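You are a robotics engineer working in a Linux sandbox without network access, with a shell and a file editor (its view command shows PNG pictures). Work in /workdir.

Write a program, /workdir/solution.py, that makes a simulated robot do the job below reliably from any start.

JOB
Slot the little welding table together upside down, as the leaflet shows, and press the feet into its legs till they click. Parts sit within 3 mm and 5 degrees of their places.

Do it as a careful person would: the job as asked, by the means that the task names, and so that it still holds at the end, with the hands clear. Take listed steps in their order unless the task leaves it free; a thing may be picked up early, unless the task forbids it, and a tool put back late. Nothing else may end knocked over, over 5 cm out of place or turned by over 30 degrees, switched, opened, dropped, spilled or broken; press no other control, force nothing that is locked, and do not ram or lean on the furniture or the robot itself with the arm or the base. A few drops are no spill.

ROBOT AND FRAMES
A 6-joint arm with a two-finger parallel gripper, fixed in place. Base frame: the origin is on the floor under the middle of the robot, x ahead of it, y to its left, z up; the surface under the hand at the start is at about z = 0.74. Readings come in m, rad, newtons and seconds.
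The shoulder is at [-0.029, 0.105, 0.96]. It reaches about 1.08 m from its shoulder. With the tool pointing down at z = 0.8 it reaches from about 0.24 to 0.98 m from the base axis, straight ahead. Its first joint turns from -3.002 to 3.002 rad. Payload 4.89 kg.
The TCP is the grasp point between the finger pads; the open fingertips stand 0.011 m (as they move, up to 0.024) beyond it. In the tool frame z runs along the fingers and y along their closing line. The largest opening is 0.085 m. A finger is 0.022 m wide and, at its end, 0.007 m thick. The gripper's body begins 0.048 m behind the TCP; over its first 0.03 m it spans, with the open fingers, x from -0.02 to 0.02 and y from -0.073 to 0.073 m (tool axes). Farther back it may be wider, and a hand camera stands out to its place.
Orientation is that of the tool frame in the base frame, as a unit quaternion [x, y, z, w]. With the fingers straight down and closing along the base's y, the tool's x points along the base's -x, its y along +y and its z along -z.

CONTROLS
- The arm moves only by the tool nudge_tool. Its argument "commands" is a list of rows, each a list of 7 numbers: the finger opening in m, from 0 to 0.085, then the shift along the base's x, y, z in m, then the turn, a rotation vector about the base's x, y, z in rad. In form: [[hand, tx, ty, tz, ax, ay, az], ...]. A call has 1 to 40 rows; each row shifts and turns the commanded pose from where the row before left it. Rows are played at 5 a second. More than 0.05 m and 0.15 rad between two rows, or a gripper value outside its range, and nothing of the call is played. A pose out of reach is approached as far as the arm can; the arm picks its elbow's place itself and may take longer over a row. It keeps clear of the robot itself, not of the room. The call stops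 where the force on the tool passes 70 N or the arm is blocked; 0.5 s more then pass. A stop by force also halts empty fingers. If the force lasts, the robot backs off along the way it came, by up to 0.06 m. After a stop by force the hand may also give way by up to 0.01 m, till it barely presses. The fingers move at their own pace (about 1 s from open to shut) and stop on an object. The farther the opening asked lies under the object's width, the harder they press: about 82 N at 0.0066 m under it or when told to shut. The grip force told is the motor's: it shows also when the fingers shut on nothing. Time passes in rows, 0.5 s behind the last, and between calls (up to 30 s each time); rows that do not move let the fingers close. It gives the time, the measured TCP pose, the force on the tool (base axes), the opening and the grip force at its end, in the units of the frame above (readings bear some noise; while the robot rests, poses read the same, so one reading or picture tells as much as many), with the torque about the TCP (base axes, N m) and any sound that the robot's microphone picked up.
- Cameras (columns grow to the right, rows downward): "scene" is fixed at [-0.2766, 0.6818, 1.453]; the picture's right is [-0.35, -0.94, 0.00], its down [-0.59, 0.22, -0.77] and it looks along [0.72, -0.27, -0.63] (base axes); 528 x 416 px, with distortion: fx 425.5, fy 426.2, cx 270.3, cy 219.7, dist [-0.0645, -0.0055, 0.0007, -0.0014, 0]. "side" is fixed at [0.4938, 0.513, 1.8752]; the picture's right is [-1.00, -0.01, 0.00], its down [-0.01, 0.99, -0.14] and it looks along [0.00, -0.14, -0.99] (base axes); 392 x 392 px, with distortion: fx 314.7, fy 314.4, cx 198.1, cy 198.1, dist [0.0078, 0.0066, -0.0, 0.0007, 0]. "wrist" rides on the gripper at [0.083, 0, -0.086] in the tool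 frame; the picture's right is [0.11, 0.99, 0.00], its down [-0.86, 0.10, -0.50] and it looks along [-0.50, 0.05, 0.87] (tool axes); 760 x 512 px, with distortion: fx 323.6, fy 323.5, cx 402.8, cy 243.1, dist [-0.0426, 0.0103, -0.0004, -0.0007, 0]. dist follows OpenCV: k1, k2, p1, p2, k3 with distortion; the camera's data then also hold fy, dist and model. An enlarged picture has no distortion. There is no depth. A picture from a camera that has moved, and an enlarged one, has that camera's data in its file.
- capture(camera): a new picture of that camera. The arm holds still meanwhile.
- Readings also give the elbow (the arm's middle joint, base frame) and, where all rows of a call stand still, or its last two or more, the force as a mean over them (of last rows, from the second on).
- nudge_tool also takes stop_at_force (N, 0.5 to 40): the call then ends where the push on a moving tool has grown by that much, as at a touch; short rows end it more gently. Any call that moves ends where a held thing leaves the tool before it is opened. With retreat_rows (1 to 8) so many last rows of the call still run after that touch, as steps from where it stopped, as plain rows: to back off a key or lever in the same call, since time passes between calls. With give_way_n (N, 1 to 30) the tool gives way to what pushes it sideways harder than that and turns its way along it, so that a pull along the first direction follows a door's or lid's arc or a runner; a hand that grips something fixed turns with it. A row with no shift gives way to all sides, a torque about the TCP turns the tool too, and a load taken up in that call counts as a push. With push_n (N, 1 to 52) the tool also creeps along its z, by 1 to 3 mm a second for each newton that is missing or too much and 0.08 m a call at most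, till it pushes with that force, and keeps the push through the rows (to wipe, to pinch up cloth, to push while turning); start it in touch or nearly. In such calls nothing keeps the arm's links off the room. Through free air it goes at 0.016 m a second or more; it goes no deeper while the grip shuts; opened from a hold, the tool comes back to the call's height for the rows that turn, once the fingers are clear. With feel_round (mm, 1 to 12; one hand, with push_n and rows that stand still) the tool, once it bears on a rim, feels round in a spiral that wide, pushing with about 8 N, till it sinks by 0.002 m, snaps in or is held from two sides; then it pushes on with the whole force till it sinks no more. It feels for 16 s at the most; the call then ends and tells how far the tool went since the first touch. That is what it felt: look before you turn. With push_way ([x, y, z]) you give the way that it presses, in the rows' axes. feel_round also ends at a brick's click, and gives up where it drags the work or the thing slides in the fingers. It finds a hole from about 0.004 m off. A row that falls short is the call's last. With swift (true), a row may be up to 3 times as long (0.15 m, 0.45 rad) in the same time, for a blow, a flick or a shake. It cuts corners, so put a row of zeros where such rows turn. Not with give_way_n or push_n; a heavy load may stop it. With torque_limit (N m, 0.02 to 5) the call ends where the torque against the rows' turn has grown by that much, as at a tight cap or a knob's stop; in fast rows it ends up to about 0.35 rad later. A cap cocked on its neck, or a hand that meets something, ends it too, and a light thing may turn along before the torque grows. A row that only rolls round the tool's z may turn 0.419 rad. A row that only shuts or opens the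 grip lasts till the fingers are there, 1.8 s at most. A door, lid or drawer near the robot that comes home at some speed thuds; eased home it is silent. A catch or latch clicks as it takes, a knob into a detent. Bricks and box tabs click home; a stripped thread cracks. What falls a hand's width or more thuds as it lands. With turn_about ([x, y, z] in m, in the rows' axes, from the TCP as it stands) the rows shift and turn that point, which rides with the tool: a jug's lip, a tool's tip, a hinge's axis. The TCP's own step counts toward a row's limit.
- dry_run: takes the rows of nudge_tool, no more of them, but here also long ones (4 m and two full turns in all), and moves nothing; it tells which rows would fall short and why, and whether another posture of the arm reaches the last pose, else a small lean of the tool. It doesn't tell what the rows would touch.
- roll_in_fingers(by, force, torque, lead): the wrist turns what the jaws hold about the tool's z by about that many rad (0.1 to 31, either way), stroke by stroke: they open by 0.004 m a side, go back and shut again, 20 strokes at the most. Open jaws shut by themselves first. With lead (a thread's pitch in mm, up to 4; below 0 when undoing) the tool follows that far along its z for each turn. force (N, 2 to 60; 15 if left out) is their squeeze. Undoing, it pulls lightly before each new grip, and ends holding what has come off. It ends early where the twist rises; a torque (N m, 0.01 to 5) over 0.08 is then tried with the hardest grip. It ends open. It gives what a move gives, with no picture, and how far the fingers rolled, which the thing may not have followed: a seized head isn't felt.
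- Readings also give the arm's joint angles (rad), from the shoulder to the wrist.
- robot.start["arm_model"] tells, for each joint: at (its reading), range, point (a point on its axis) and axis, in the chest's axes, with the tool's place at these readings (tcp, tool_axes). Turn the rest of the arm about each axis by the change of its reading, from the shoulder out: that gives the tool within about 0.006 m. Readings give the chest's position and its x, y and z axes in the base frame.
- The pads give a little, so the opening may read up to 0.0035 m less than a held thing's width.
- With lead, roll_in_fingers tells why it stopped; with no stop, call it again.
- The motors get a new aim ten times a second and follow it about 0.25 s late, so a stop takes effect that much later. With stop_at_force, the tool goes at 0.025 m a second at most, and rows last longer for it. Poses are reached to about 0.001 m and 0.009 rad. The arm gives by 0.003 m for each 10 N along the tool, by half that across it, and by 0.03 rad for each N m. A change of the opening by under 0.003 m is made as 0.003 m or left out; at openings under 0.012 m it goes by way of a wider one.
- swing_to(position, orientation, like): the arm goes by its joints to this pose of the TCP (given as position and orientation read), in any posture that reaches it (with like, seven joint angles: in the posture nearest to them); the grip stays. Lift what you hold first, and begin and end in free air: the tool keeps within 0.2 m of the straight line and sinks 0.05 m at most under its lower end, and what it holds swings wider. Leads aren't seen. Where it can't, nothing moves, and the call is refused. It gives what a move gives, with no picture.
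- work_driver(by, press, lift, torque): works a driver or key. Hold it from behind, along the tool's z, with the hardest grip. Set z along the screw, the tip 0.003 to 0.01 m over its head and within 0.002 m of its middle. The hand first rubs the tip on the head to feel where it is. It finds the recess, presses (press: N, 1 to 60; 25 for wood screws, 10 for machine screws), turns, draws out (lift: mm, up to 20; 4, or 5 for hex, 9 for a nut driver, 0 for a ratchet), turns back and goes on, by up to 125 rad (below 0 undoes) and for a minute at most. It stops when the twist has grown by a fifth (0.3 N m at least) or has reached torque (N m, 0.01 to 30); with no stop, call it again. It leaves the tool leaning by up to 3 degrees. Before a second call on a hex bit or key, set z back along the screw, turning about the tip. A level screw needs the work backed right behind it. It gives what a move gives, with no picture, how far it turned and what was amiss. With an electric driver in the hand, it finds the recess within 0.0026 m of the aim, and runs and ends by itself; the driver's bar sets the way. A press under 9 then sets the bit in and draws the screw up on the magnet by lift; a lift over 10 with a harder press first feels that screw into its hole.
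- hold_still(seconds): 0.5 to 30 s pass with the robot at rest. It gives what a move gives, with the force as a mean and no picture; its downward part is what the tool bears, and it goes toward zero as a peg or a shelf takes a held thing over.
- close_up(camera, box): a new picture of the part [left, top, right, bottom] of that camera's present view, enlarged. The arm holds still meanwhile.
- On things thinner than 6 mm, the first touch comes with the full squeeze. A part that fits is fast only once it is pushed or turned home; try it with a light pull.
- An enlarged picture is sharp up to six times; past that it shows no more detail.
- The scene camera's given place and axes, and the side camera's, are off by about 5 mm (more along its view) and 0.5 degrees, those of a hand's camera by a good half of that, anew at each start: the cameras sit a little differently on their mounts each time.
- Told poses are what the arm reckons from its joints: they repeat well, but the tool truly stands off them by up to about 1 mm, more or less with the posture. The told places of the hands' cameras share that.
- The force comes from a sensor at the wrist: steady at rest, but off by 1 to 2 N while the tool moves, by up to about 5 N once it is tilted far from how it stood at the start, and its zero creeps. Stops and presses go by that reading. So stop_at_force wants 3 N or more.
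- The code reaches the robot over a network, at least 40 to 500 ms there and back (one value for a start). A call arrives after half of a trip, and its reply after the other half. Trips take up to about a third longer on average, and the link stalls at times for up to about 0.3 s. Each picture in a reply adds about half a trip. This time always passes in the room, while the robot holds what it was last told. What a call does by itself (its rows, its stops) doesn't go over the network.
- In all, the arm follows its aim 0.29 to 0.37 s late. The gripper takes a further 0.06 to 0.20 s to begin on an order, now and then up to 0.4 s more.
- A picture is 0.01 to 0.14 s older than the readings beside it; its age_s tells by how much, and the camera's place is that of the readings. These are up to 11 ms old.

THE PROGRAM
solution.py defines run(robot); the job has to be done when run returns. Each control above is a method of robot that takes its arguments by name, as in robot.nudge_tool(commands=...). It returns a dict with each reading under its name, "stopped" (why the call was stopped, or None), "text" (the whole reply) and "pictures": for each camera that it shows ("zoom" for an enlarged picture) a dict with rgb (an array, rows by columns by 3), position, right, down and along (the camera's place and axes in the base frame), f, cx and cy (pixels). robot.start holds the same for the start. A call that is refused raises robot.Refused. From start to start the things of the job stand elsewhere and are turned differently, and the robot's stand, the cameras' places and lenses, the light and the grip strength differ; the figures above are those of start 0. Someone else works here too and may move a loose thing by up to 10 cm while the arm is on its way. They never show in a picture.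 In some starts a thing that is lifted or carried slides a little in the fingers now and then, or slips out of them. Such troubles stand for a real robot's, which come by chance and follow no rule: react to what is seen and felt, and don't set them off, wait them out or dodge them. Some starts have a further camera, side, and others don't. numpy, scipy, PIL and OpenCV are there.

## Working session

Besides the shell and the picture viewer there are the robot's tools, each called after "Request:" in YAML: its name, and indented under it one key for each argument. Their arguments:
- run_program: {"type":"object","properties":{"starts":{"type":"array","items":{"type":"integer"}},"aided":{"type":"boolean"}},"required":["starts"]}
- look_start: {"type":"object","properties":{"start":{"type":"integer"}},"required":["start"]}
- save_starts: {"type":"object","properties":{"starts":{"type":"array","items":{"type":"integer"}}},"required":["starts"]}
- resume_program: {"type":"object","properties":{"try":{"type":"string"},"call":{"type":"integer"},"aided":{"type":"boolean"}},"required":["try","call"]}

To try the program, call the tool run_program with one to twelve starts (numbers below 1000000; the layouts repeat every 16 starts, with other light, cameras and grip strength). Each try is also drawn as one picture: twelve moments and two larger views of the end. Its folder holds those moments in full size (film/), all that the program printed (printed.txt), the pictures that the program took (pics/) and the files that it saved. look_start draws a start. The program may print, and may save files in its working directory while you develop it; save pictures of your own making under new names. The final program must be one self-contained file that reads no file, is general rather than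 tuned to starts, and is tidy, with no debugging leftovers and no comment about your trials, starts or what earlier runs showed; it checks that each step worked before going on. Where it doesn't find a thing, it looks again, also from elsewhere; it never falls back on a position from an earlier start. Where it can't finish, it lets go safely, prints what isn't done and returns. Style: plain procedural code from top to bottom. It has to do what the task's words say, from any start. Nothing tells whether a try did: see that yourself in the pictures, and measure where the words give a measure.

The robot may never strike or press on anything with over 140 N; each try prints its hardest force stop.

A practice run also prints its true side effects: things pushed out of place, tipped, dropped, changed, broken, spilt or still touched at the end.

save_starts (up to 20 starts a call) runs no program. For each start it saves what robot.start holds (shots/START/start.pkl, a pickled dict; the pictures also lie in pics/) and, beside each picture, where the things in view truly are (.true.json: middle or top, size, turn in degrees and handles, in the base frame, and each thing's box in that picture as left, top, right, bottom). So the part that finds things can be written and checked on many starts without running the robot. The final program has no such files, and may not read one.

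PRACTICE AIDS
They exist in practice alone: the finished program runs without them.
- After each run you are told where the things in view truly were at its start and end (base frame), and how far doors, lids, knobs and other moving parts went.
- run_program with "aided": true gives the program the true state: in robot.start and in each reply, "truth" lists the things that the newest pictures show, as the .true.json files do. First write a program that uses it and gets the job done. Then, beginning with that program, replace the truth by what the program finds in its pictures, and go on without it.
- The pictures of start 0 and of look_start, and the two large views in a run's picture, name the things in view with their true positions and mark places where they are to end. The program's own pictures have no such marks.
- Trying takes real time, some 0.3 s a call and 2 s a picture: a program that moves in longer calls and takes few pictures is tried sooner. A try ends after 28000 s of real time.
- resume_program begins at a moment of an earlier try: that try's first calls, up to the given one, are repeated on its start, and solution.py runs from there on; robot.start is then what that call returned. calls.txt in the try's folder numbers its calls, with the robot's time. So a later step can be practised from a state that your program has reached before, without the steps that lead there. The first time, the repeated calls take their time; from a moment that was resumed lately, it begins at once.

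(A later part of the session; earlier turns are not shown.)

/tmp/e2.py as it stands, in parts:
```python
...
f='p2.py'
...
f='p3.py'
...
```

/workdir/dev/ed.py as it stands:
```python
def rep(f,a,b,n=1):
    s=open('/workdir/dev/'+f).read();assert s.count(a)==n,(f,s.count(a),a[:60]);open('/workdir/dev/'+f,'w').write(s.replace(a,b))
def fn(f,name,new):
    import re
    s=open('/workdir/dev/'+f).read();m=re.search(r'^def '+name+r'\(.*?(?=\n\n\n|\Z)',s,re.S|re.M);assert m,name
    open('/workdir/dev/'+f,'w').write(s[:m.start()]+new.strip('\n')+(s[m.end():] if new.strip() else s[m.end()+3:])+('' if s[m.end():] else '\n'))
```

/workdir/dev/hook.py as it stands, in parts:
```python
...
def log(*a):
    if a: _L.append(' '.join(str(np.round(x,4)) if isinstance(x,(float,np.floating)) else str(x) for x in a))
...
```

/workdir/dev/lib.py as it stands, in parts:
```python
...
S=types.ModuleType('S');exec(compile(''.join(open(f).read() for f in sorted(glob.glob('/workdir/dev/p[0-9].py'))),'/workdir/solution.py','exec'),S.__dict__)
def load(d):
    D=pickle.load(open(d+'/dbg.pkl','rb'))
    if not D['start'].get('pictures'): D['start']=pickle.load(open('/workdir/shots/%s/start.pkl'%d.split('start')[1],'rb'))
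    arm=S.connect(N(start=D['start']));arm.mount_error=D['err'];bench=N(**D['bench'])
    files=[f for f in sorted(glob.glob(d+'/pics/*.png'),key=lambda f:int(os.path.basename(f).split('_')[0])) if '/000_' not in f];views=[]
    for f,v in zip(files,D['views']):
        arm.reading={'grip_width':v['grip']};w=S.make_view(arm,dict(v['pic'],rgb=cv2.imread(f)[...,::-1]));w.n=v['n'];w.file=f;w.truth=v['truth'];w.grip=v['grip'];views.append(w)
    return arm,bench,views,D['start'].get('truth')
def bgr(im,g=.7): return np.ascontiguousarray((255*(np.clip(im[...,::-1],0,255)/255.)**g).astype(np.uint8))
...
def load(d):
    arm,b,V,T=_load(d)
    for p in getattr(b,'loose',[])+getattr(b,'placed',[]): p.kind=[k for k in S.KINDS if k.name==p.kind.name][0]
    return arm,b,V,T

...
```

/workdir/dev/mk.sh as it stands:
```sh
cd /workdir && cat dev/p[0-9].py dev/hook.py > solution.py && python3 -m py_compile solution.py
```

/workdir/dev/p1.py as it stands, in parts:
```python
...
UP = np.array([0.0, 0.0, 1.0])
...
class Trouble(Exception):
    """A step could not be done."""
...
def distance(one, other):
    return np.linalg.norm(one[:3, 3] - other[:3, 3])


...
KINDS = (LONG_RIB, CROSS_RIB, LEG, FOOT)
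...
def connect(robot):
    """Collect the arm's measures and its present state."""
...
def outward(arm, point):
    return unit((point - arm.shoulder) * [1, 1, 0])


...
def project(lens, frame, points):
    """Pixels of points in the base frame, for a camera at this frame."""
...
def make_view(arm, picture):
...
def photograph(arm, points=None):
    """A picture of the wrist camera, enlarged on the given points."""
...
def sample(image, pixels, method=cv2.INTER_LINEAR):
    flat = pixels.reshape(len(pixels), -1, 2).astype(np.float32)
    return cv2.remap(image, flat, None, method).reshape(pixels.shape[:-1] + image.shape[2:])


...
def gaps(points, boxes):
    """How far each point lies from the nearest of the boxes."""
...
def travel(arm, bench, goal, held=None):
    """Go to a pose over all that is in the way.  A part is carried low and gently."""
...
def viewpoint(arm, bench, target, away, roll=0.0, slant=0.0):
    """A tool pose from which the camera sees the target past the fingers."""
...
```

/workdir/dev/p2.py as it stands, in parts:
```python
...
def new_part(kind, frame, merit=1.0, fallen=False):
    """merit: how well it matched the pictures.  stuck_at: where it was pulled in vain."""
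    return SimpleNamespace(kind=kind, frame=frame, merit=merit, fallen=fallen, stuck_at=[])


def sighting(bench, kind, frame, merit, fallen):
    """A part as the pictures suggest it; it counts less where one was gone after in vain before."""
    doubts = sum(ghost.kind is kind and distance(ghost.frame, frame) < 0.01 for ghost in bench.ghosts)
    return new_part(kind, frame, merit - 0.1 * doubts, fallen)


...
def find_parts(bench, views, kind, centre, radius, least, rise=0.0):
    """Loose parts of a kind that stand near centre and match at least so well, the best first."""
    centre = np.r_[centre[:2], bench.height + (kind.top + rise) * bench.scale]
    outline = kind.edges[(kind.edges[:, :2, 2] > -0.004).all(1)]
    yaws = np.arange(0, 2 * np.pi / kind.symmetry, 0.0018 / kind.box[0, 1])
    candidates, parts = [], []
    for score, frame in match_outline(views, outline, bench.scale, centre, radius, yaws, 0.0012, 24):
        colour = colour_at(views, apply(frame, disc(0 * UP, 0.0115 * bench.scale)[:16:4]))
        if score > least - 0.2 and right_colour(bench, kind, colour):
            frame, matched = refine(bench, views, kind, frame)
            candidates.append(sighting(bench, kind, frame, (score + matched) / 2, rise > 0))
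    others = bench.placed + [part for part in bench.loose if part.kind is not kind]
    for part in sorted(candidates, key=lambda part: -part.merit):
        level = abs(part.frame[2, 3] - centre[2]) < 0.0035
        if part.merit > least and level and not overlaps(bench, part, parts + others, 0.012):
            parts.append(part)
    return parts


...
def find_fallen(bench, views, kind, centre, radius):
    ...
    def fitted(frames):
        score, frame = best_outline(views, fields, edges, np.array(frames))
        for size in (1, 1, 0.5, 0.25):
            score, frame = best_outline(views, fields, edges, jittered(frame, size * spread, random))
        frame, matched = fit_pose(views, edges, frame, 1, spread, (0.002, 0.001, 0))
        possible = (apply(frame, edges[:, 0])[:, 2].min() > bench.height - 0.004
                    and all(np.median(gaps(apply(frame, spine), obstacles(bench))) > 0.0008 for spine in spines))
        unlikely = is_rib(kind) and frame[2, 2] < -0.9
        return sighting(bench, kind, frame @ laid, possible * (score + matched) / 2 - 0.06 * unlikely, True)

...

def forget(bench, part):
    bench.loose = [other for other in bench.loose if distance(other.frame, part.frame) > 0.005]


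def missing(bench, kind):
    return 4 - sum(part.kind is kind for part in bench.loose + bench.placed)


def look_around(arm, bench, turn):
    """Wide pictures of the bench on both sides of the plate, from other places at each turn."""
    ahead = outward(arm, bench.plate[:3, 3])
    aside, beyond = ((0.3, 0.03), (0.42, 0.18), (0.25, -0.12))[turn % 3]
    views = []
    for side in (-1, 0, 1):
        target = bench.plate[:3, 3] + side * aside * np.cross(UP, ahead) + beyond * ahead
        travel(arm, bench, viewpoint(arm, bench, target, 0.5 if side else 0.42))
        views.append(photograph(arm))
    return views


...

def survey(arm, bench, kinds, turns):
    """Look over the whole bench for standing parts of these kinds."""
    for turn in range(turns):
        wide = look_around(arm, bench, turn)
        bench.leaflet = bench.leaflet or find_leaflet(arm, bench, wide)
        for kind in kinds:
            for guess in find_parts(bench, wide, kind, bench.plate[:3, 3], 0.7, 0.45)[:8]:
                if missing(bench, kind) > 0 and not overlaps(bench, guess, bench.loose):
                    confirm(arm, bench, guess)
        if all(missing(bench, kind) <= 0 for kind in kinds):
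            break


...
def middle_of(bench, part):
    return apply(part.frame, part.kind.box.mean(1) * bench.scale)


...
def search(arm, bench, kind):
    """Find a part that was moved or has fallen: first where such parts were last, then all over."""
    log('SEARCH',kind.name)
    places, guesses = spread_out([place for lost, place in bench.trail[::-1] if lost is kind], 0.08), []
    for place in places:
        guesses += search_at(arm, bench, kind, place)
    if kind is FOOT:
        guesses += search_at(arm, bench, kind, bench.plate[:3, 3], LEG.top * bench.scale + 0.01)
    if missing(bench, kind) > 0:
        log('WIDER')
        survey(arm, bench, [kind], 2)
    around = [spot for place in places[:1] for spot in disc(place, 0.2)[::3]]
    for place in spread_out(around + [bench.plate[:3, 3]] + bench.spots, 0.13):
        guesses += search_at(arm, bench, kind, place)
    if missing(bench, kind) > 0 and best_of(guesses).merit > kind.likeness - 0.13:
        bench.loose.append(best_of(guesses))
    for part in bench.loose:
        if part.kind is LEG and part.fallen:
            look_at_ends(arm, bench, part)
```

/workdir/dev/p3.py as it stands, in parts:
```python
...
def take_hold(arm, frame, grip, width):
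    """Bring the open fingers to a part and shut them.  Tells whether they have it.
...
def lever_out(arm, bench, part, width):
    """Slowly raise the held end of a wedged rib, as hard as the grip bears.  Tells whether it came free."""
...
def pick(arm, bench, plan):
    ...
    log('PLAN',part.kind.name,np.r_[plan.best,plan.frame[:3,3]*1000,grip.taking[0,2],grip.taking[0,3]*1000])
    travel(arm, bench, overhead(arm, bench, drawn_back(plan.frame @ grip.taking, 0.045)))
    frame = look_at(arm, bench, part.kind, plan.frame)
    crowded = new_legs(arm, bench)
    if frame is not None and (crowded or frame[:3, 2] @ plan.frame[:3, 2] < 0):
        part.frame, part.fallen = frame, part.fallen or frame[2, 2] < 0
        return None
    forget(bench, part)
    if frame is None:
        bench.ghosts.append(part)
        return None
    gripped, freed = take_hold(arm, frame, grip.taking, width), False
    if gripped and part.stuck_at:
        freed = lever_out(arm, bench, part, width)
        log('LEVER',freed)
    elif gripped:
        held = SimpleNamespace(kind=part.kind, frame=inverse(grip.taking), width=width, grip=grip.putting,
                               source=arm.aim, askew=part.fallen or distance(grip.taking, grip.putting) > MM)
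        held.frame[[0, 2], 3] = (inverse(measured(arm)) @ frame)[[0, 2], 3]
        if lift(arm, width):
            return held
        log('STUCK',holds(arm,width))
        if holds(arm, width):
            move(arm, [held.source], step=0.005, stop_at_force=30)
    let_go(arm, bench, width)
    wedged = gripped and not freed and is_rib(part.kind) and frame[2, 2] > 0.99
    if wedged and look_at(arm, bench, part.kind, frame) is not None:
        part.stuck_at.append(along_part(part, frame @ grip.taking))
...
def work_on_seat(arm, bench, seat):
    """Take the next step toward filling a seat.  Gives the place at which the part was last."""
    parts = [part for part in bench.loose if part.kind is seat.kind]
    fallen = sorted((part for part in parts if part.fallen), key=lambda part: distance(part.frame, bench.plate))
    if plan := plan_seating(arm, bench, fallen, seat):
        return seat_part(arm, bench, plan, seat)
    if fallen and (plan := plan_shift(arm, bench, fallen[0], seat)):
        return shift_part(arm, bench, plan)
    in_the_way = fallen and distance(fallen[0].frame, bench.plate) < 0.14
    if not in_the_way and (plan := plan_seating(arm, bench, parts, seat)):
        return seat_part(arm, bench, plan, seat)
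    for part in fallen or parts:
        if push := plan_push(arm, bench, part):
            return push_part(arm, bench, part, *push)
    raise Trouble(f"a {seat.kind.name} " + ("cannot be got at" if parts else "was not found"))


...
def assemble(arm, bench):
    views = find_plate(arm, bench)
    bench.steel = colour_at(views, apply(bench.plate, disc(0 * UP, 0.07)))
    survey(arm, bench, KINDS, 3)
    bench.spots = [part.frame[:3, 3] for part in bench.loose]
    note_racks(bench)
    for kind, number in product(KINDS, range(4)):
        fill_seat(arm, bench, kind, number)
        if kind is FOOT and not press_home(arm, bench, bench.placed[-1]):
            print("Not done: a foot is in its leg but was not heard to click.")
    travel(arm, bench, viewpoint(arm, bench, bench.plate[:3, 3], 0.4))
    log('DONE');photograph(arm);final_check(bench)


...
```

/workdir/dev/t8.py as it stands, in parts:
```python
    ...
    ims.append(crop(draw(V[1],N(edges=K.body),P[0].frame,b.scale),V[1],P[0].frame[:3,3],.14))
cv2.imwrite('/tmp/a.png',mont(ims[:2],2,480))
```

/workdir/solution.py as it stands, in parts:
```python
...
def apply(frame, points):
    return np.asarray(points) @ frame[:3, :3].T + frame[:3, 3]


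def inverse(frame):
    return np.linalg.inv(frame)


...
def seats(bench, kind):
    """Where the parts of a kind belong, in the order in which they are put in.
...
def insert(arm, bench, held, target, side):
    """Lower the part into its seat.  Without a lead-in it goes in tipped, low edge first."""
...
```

View /workdir/runs/032_start311/film.png

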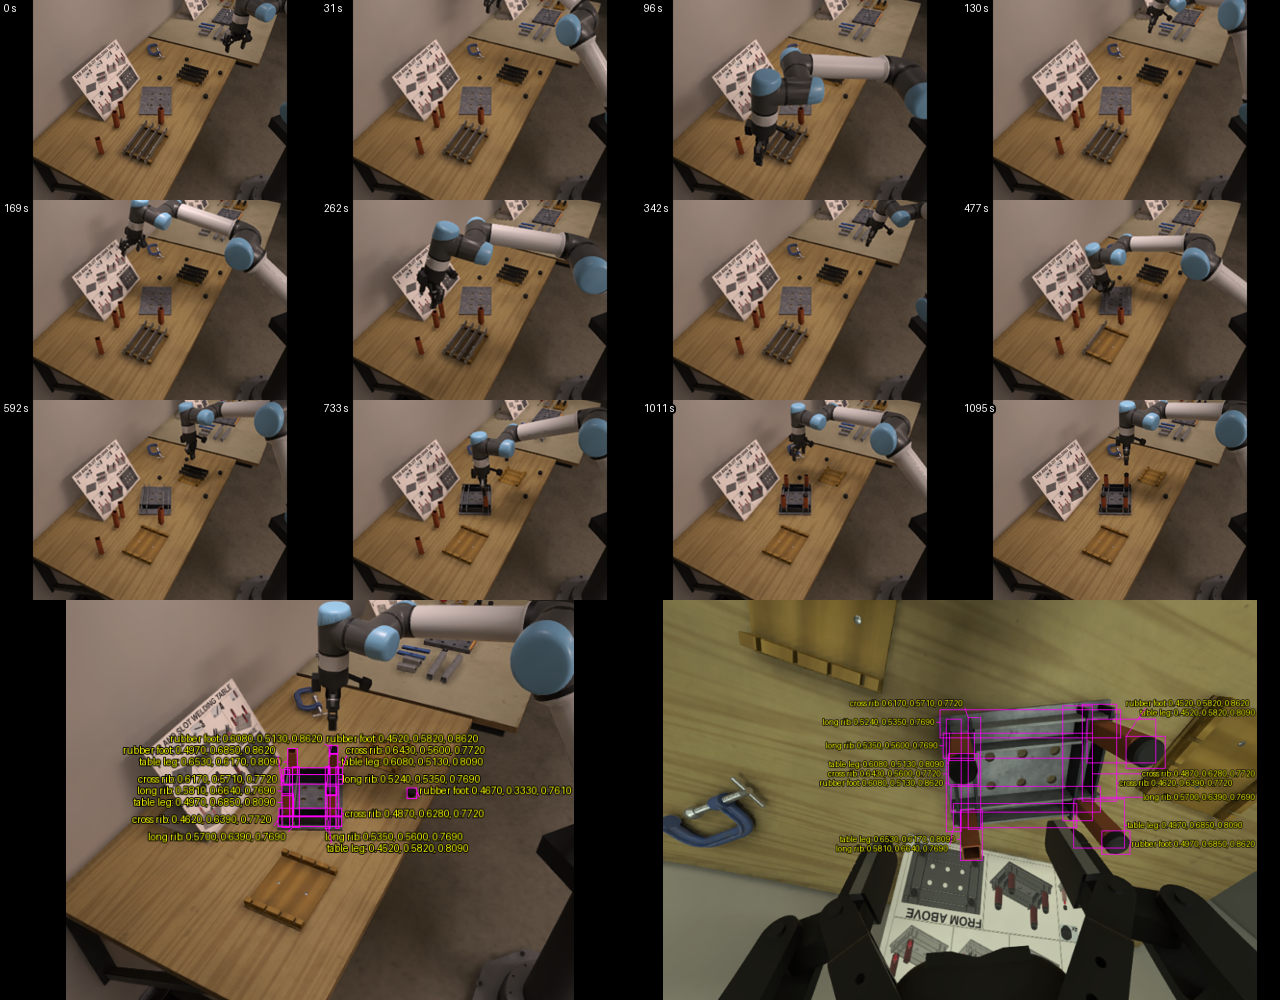

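```bash
cd /workdir; cat dev/hook.py | cut -c1-220 | head -70; cat dev/res.py | cut -c1-200
```

```text
# ---- debugging hooks
import pickle as _pk, time as _tm, traceback as _tb
np.set_printoptions(precision=2,suppress=True,linewidth=200)
_V=[];_L=[];_X={}
def log(*a):
    if a: _L.append(' '.join(str(np.round(x,4)) if isinstance(x,(float,np.floating)) else str(x) for x in a))
class _R:
    def __init__(s,r): s._r=r;s.start=r.start;s.Refused=r.Refused;s.n=0
    def __getattr__(s,k):
        def f(**kw):
            r=getattr(s._r,k)(**kw);s.n+=1;_X['n']=s.n;_X['truth']=r.get('truth')
            if 'position' in r:
                ex={a:b for a,b in r.items() if a not in('stopped','text','clock','position','orientation','ft_force','ft_torque','grip_width','finger_force','joint angles','elbow',"joints allow a turn about the tool's z
                log(f'  #{s.n}',r['clock'],len(kw.get('commands',[])),r['position'],r['ft_force'],r['ft_torque'],r['grip_width'],r['finger_force'],(r['stopped'] or '')[:110].replace('the force on the tool changed by as m
            return r
        return f
_mv=make_view
def make_view(arm,picture):
    v=_mv(arm,picture);_X['arm']=arm
    _V.append(dict(n=_X.get('n'),pic={k:x for k,x in picture.items() if k!='rgb'},grip=arm.reading['grip_width'],truth=_X.get('truth')));log(f'  #{_X.get("n")} picture')
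    v.n=_X.get('n');return v
_cal=calibrate
def calibrate(arm,bench,views,reaches):
    r=_cal(arm,bench,views,reaches);_X['bench']=bench
    log('calib',len(views),r,bench.plate[:3,3]*1000,np.degrees(heading(bench.plate[:3,0])),bench.plate[:2,2]*1000,bench.scale,arm.mount_error[:3,3]*1000,turn_between(np.eye(4),arm.mount_error)*1000);return r
def truth_near(kind,frame,bench):
    c=apply(frame,kind.box.mean(1)*bench.scale);T=[t for t in _X.get('truth') or [] if kind.name in t['name']]
    if not T: return ''
    t=min(T,key=lambda t:np.linalg.norm(t['centre']-c));return np.r_[(t['centre']-c)@frame[:3,:3]*1000,t['tilt']].round(1)
def final_check(bench):
    if _X.get('truth'):
        E=np.array([truth_near(p.kind,p.frame,bench) for p in bench.placed]);log('FINAL',np.abs(E).max(0))
import copy as _cp
_S={}
def _snap(bench): _S[_X.get('n')]=_pk.dumps({k:v for k,v in vars(bench).items()})
_pp=work_on_seat
def work_on_seat(arm,bench,*a):
    _snap(bench);return _pp(arm,bench,*a)
_se=search
def search(arm,bench,kind):
    _snap(bench);return _se(arm,bench,kind)
_run=run
def run(robot):
    t=_tm.process_time()
    robot=_R(robot)
    try: _run(robot)
    except Exception: log(_tb.format_exc());print(_tb.format_exc()[-60:])
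    finally:
        log('cpu',_tm.process_time()-t)
        a=_X.get('arm');b=_X.get('bench')
        _pk.dump(dict(snaps=_S,views=_V,start=robot.start,err=a and a.mount_error,bench=b and {k:v for k,v in vars(b).items() if k!='views'}),open('dbg.pkl','wb'))
        open('log.txt','w').write('\n'.join(_L)+'\n')
"""build a solution.py that resumes with the bench of an earlier run: res.py RUN script.py"""
import sys,pickle,glob,base64,zlib
D=pickle.load(open(f'/workdir/runs/{sys.argv[1]}/dbg.pkl','rb'))
st={k:v for k,v in D['start'].items() if k not in('truth','text')}
st['pictures']={c:{k:v for k,v in p.items() if k!='rgb'} for c,p in st['pictures'].items()}
if len(sys.argv)>3: D['bench']=pickle.loads(D['snaps'][int(sys.argv[3])])
blob=base64.b64encode(zlib.compress(pickle.dumps((st,D['err'],D['bench'])))).decode()
src=''.join(open(f).read() for f in sorted(glob.glob('/workdir/dev/p[0-9].py')))
src+=f'''
def restore(robot):
    import pickle,base64,zlib
    st,err,b=pickle.loads(zlib.decompress(base64.b64decode({blob!r})))
    st['pictures']['wrist']['rgb']=np.zeros((512,760,3),np.uint8)
    now=robot.hold_still(seconds=.5);robot.start=st;arm=connect(robot);arm.reading=now;arm.aim=measured(arm);arm.mount_error=err
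    arm.opening=max(0,now['grip_width']-.009) if now['finger_force']>5 else min(.085,now['grip_width'])
    bench=SimpleNamespace(**{{'ghosts':[],'trail':[],**b}});_X['bench']=bench;_X['arm']=arm
    for p in bench.loose+bench.placed: p.kind=[k for k in KINDS if k.name==p.kind.name][0]
    return arm,bench
'''+open(sys.argv[2]).read()+open('/workdir/dev/hook.py').read()
open('/workdir/solution.py','w').write(src)
```

```bash
cd /workdir; sh dev/mk.sh
```

```text
(no output)
```

Request:
run_program:
  starts: [311]
  aided: true

```text
start 311: the program ran to its end; ended at 1044 s after 481 calls; force stops 0; side effects: none; picture: runs/033_start311/film.png
truly, at the start (base frame, m): long rib middle [0.241, 0.714, 0.774], turned -49.0 degrees; cross rib middle [0.629, 0.357, 0.777], turned -49.0 degrees; table leg middle [0.314, 0.957, 0.801], turned -89.0 degrees; long rib middle [0.269, 0.739, 0.774], turned -49.0 degrees; cross rib middle [0.654, 0.329, 0.777], turned -49.0 degrees; table leg middle [0.447, 0.848, 0.801], turned -35.0 degrees; long rib middle [0.297, 0.763, 0.774], turned -49.0 degrees; cross rib middle [0.678, 0.301, 0.777], turned -49.0 degrees; table leg middle [0.501, 0.805, 0.801], turned -89.0 degrees; long rib middle [0.325, 0.788, 0.774], turned -49.0 degrees; cross rib middle [0.703, 0.273, 0.777], turned -49.0 degrees; table leg middle [0.384, 0.635, 0.801], turned -64.0 degrees; rubber foot middle [0.726, 0.509, 0.761], turned 89.0 degrees; rubber foot middle [0.467, 0.333, 0.761], turned -66.0 degrees; rubber foot middle [0.628, 0.14, 0.761], turned -37.0 degrees; rubber foot middle [0.844, 0.268, 0.761], turned 150.0 degrees
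truly, at the end (base frame, m): long rib middle [0.535, 0.56, 0.769], turned 156.0 degrees; cross rib middle [0.487, 0.627, 0.772], turned -24.0 degrees; table leg middle [0.652, 0.617, 0.809], turned -113.0 degrees; long rib middle [0.524, 0.534, 0.769], turned 156.0 degrees; cross rib middle [0.462, 0.639, 0.772], turned -24.0 degrees; table leg middle [0.608, 0.513, 0.809], turned -24.0 degrees; long rib middle [0.569, 0.638, 0.769], turned 156.0 degrees; cross rib middle [0.617, 0.571, 0.772], turned -23.0 degrees; table leg middle [0.497, 0.685, 0.809], turned -114.0 degrees; long rib middle [0.581, 0.664, 0.769], turned 156.0 degrees; cross rib middle [0.643, 0.559, 0.772], turned -24.0 degrees; table leg middle [0.452, 0.582, 0.809], turned -24.0 degrees; rubber foot middle [0.497, 0.685, 0.862], turned 122.0 degrees; rubber foot middle [0.467, 0.333, 0.761], turned -66.0 degrees; rubber foot middle [0.452, 0.582, 0.862], turned 29.0 degrees; rubber foot middle [0.608, 0.513, 0.862], turned -145.0 degrees
Stopped: a foot cannot be got at.
Not done: foot, 1 of 4 not fitted.
```

```bash
cd /workdir; cp dev/clean_032.txt solution.py; cat > /tmp/q.py <<'EOF'
import sys;sys.path.insert(0,'/workdir/dev')
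from lib import *
d='/workdir/runs/033_start311'
arm,b,V,T=load(d)
for p in b.loose+b.placed: p.kind=[k for k in S.KINDS if k.name==p.kind.name][0]
print([(p.kind.name,p.frame[:3,3],round(p.merit,2)) for p in b.loose],b.leaflet,b.plate[:3,3],b.scale)
D=pickle.load(open(d+'/dbg.pkl','rb'));k=min(D['snaps']);b0=N(**pickle.loads(D['snaps'][k]))
print(k,[(p.kind.name[:2],round(float(p.merit),2)) for p in b0.loose])
s=S.seats(b,S.FOOT)[3];print(s.frame[:3,3],S.apply(S.inverse(b.leaflet[0][0]),s.frame[:3,3]))
EOF
python3 /tmp/q.py
```

```text
[('foot', array([0.67, 0.94, 0.77]), np.float64(0.75))] [(array([[ 0.63, -0.69,  0.35,  0.64],
       [ 0.61,  0.72,  0.33,  0.76],
       [-0.48,  0.  ,  0.88,  0.75],
       [ 0.  ,  0.  ,  0.  ,  1.  ]]), array([[-0.01,  0.02],
       [-0.2 ,  0.2 ],
       [ 0.  ,  0.31]]))] [0.55 0.6  0.76] 0.9322468282875477
125 [('lo', 0.92), ('lo', 0.89), ('lo', 0.87), ('lo', 0.87), ('fo', 0.87), ('fo', 0.85), ('le', 0.96), ('le', 0.96), ('fo', 0.75), ('cr', 0.96), ('cr', 0.95), ('cr', 0.95), ('cr', 0.91), ('le', 0.93), ('le', 0.8), ('fo', 0.87)]
[0.65 0.62 0.87] [-0.14 -0.11  0.07]
```

```bash
cd /workdir; cat > /tmp/q.py <<'EOF'
import sys;sys.path.insert(0,'/workdir/dev')
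from lib import *
d='/workdir/runs/033_start311'
arm,b,V,T=load(d)
b.loose=[];b.placed=[];b.ghosts=[]
V=[v for v in V if v.n<125];t=np.array([.467,.333,b.height+.023*b.scale])
print(' '.join(str(v.n)+('w' if 'wrist' in v.file else '') for v in V))
W=[v for v in V if 'wrist' in v.file][1:];ims=[]
for i in range(0,len(W),3):
    P=S.find_parts(b,W[i:i+3],S.FOOT,b.plate[:3,3],.7,.45);print([(p.frame[:2,3].round(2).tolist(),round(float(p.merit),2)) for p in P])
for v in V:
    p=S.project(v.lens,v.frame,t)
    if 20<p[0]<740 and 20<p[1]<490:
        r=int(v.lens['f']*.04/np.linalg.norm(t-v.frame[:3,3]));im=cv2.getRectSubPix(bgr(v.lens['rgb']),(2*r,2*r),tuple(map(float,p)));im=cv2.resize(im,(110,110));cv2.putText(im,str(v.n),(2,12),0,.4,(0,255,255));ims.append(im)
ims+=[0*ims[0]]*(-len(ims)%8)
cv2.imwrite('/tmp/a.png',np.vstack([np.hstack(ims[i:i+8]) for i in range(0,len(ims),8)]))
EOF
python3 /tmp/q.py
```

```text
2w 4 6 8 10 12w 14w 16w 18 20 22 24 26 28 30 32 35 37 39 41 43 45 47 49 51 53 55 57 59 61 63 65 67 69 71w 73w 75w 77 79 81 83 85 87 89 91 93 95 97 99 101 103 105 107 109w 111w 113w 115 117 119 121 123
[([0.73, 0.51], 0.81), ([0.84, 0.27], 0.8), ([1.02, -0.05], 0.59), ([0.97, -0.08], 0.53), ([0.69, 0.72], 0.49), ([0.76, 0.65], 0.48)]
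[([0.73, 0.51], 0.91), ([0.48, 0.86], 0.53)]
[([0.84, 0.27], 0.83), ([0.73, 0.51], 0.82), ([0.63, 0.14], 0.81), ([0.47, 0.33], 0.81), ([1.01, -0.05], 0.68), ([0.97, -0.08], 0.67), ([0.74, 0.32], 0.49), ([0.08, 0.67], 0.48), ([0.19, 0.76], 0.46), ([0.69, 0.72], 0.46), ([0.24, 0.8], 0.45), ([0.63, 0.27], 0.45)]
```

View /tmp/a.png

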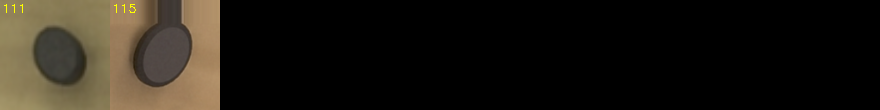

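```bash
cd /workdir; cat > /tmp/q.py <<'EOF'
import sys;sys.path.insert(0,'/workdir/dev')
from lib import *
import itertools
opts=[(.3,.03),(.42,.18),(.25,-.12),(.3,-.12),(.35,-.12),(.3,-.18),(.36,-.18),(.3,-.24),(.42,.05),(.15,-.2)]
R={o:[] for o in opts};pos=[]
for d in sorted(glob.glob('runs/029_*')+glob.glob('runs/031_*')+glob.glob('runs/033_*')):
    D=pickle.load(open(d+'/dbg.pkl','rb'));arm=S.connect(N(start=D['start']));b=N(**pickle.loads(D['snaps'][min(D['snaps'])]))
    P=np.array([p.frame[:3,3] for p in b.loose]);b.loose=[];b.racks=[]
    if '311' in d: P[8]=(.467,.333,.77)
    ahead=S.outward(arm,b.plate[:3,3]);left=np.cross(S.UP,ahead);pos+=list((P-b.plate[:3,3])@np.array([ahead,left]).T)
    for o in opts:
        c=0
        for side in (-1,0,1):
            tool=S.viewpoint(arm,b,b.plate[:3,3]+side*o[0]*left+o[1]*ahead,.5 if side else .42);f=tool@arm.mount
            v=S.make_view(arm,dict(arm.camera,position=f[:3,3],right=f[:3,0],down=f[:3,1],along=f[:3,2]))
            c=c+(S.sample(cv2.erode(v.free,np.ones((21,21))),S.project(v.lens,f,P))>.99)*(tool is not arm.aim)
        R[o].append(c)
for o in opts: print(o,'starts all seen',sum((c>0).all() for c in R[o]),'/',len(R[o]),'unseen',sum((c==0).sum() for c in R[o]),'mean',round(np.concatenate(R[o]).mean(),2))
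print(np.min(pos,0),np.max(pos,0))
EOF
python3 /tmp/q.py
```

```text
(0.3, 0.03) starts all seen 11 / 25 unseen 22 mean 1.93
(0.42, 0.18) starts all seen 0 / 25 unseen 207 mean 0.84
(0.25, -0.12) starts all seen 22 / 25 unseen 3 mean 2.22
(0.3, -0.12) starts all seen 14 / 25 unseen 15 mean 1.97
(0.35, -0.12) starts all seen 12 / 25 unseen 18 mean 1.84
(0.3, -0.18) starts all seen 8 / 25 unseen 31 mean 1.84
(0.36, -0.18) starts all seen 5 / 25 unseen 32 mean 1.7
(0.3, -0.24) starts all seen 0 / 25 unseen 65 mean 1.61
(0.42, 0.05) starts all seen 6 / 25 unseen 46 mean 1.67
(0.15, -0.2) starts all seen 23 / 25 unseen 2 mean 2.53
[-0.31 -0.53] [0.33 0.49]
```

```bash
cd /workdir; sed -i 's/^opts=.*/opts=[(.2,-.1),(.18,-.05),(.2,-.15),(.15,-.1),(.22,-.06),(.2,0)]/' /tmp/q.py; python3 /tmp/q.py
```

```text
(0.2, -0.1) starts all seen 25 / 25 unseen 0 mean 2.51
(0.18, -0.05) starts all seen 21 / 25 unseen 5 mean 2.6
(0.2, -0.15) starts all seen 25 / 25 unseen 0 mean 2.45
(0.15, -0.1) starts all seen 25 / 25 unseen 0 mean 2.68
(0.22, -0.06) starts all seen 21 / 25 unseen 4 mean 2.36
(0.2, 0) starts all seen 15 / 25 unseen 12 mean 2.39
[-0.31 -0.53] [0.33 0.49]
```

```bash
cd /workdir; cat > /tmp/e2.py <<'EOF'
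import sys;sys.path.insert(0,'/workdir/dev')
from ed import *
f='p2.py'
rep(f,"((0.3, 0.03), (0.42, 0.18), (0.25, -0.12))[turn % 3]","((0.3, 0.03), (0.18, -0.12), (0.42, 0.1))[turn]")
fn(f,'look_around','''
def look_around(arm, bench, aside, beyond):
    """Wide pictures of the bench, so far to both sides of the plate and so far beyond it."""
    ahead, views = outward(arm, bench.plate[:3, 3]), []
    for side in (-1, 0, 1):
        target = bench.plate[:3, 3] + side * aside * np.cross(UP, ahead) + beyond * ahead
        travel(arm, bench, viewpoint(arm, bench, target, 0.5 if side else 0.42))
        views.append(photograph(arm))
    return views
''')
rep(f,"def survey(arm, bench, kinds, turns):","def survey(arm, bench, kinds):")
rep(f,"""    for turn in range(turns):
        wide = look_around(arm, bench, turn)
""","""    for aside, beyond in ((0.3, 0.03), (0.18, -0.12), (0.42, 0.1)):
        wide = look_around(arm, bench, aside, beyond)
""")
rep(f,"survey(arm, bench, [kind], 2)","survey(arm, bench, [kind])")
fn(f,'sighting','''
def sighting(bench, views, kind, frame, merit, fallen):
    """A part as the pictures suggest it.

    It counts less where one was gone after in vain before, and not at all where
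    it could only be seen through the leaflet, which has parts printed on it.
    """
    doubts = sum(ghost.kind is kind and distance(ghost.frame, frame) < 0.01 for ghost in bench.ghosts)
    lines = [np.linspace(frame[:3, 3], view.frame[:3, 3], 100) for view in views]
    printed = np.mean([gaps(line, bench.leaflet).min() == 0 for line in lines]) > 0.5
    return new_part(kind, frame, 0 if printed else merit - 0.1 * doubts, fallen)
''')
rep(f,"sighting(bench, kind, frame, (score","sighting(bench, views, kind, frame, (score")
rep(f,"sighting(bench, kind, frame @ laid,","sighting(bench, views, kind, frame @ laid,")
rep(f,'''def missing(bench, kind):''','''def dismiss(bench, part):
    """Forget a part that may not be real, and trust a new sighting there less."""
    forget(bench, part)
    bench.ghosts.append(part)


def missing(bench, kind):''')
f='p3.py'
rep(f,"survey(arm, bench, KINDS, 3)","survey(arm, bench, KINDS)")
rep(f,"""    forget(bench, part)
    if frame is None:
        bench.ghosts.append(part)
        return None
    gripped, freed = take_hold(arm, frame, grip.taking, width), False
    if gripped and part.stuck_at:
        freed = lever_out(arm, bench, part, width)
        log('LEVER',freed)
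    elif gripped:
""","""    if frame is None:
        dismiss(bench, part)
        return None
    forget(bench, part)
    gripped, freed = take_hold(arm, frame, grip.taking, width), False
    if not gripped:
        dismiss(bench, part)
    elif part.stuck_at:
        freed = lever_out(arm, bench, part, width)
        log('LEVER',freed)
    else:
""")
rep(f,"""    forget(bench, part)
    bench.ghosts.append(part)
    return middle_of""","""    dismiss(bench, part)
    return middle_of""")
rep(f,"""    parts = [part for part in bench.loose if part.kind is seat.kind]
    fallen =""","""    parts = [part for part in bench.loose if part.kind is seat.kind]
    if not parts:
        raise Trouble(f"no {seat.kind.name} was found that can be got at")
    fallen =""")
rep(f,"""    raise Trouble(f"a {seat.kind.name} " + ("cannot be got at" if parts else "was not found"))
""","""    log('DISMISS',parts[0].frame[:3,3])
    dismiss(bench, parts[0])
    return middle_of(bench, parts[0])
""")
EOF
python3 /tmp/e2.py; sh dev/mk.sh
```

```text
(no output)
```

```bash
cd /workdir; cat > /tmp/e2.py <<'EOF'
import sys;sys.path.insert(0,'/workdir/dev')
from ed import *
rep('p2.py',"np.linspace(frame[:3, 3], view.frame[:3, 3], 100) for","np.linspace(apply(frame, kind.box.mean(1)), view.frame[:3, 3], 100)[2:] for")
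EOF
python3 /tmp/e2.py; sh dev/mk.sh
```

```text
(no output)
```

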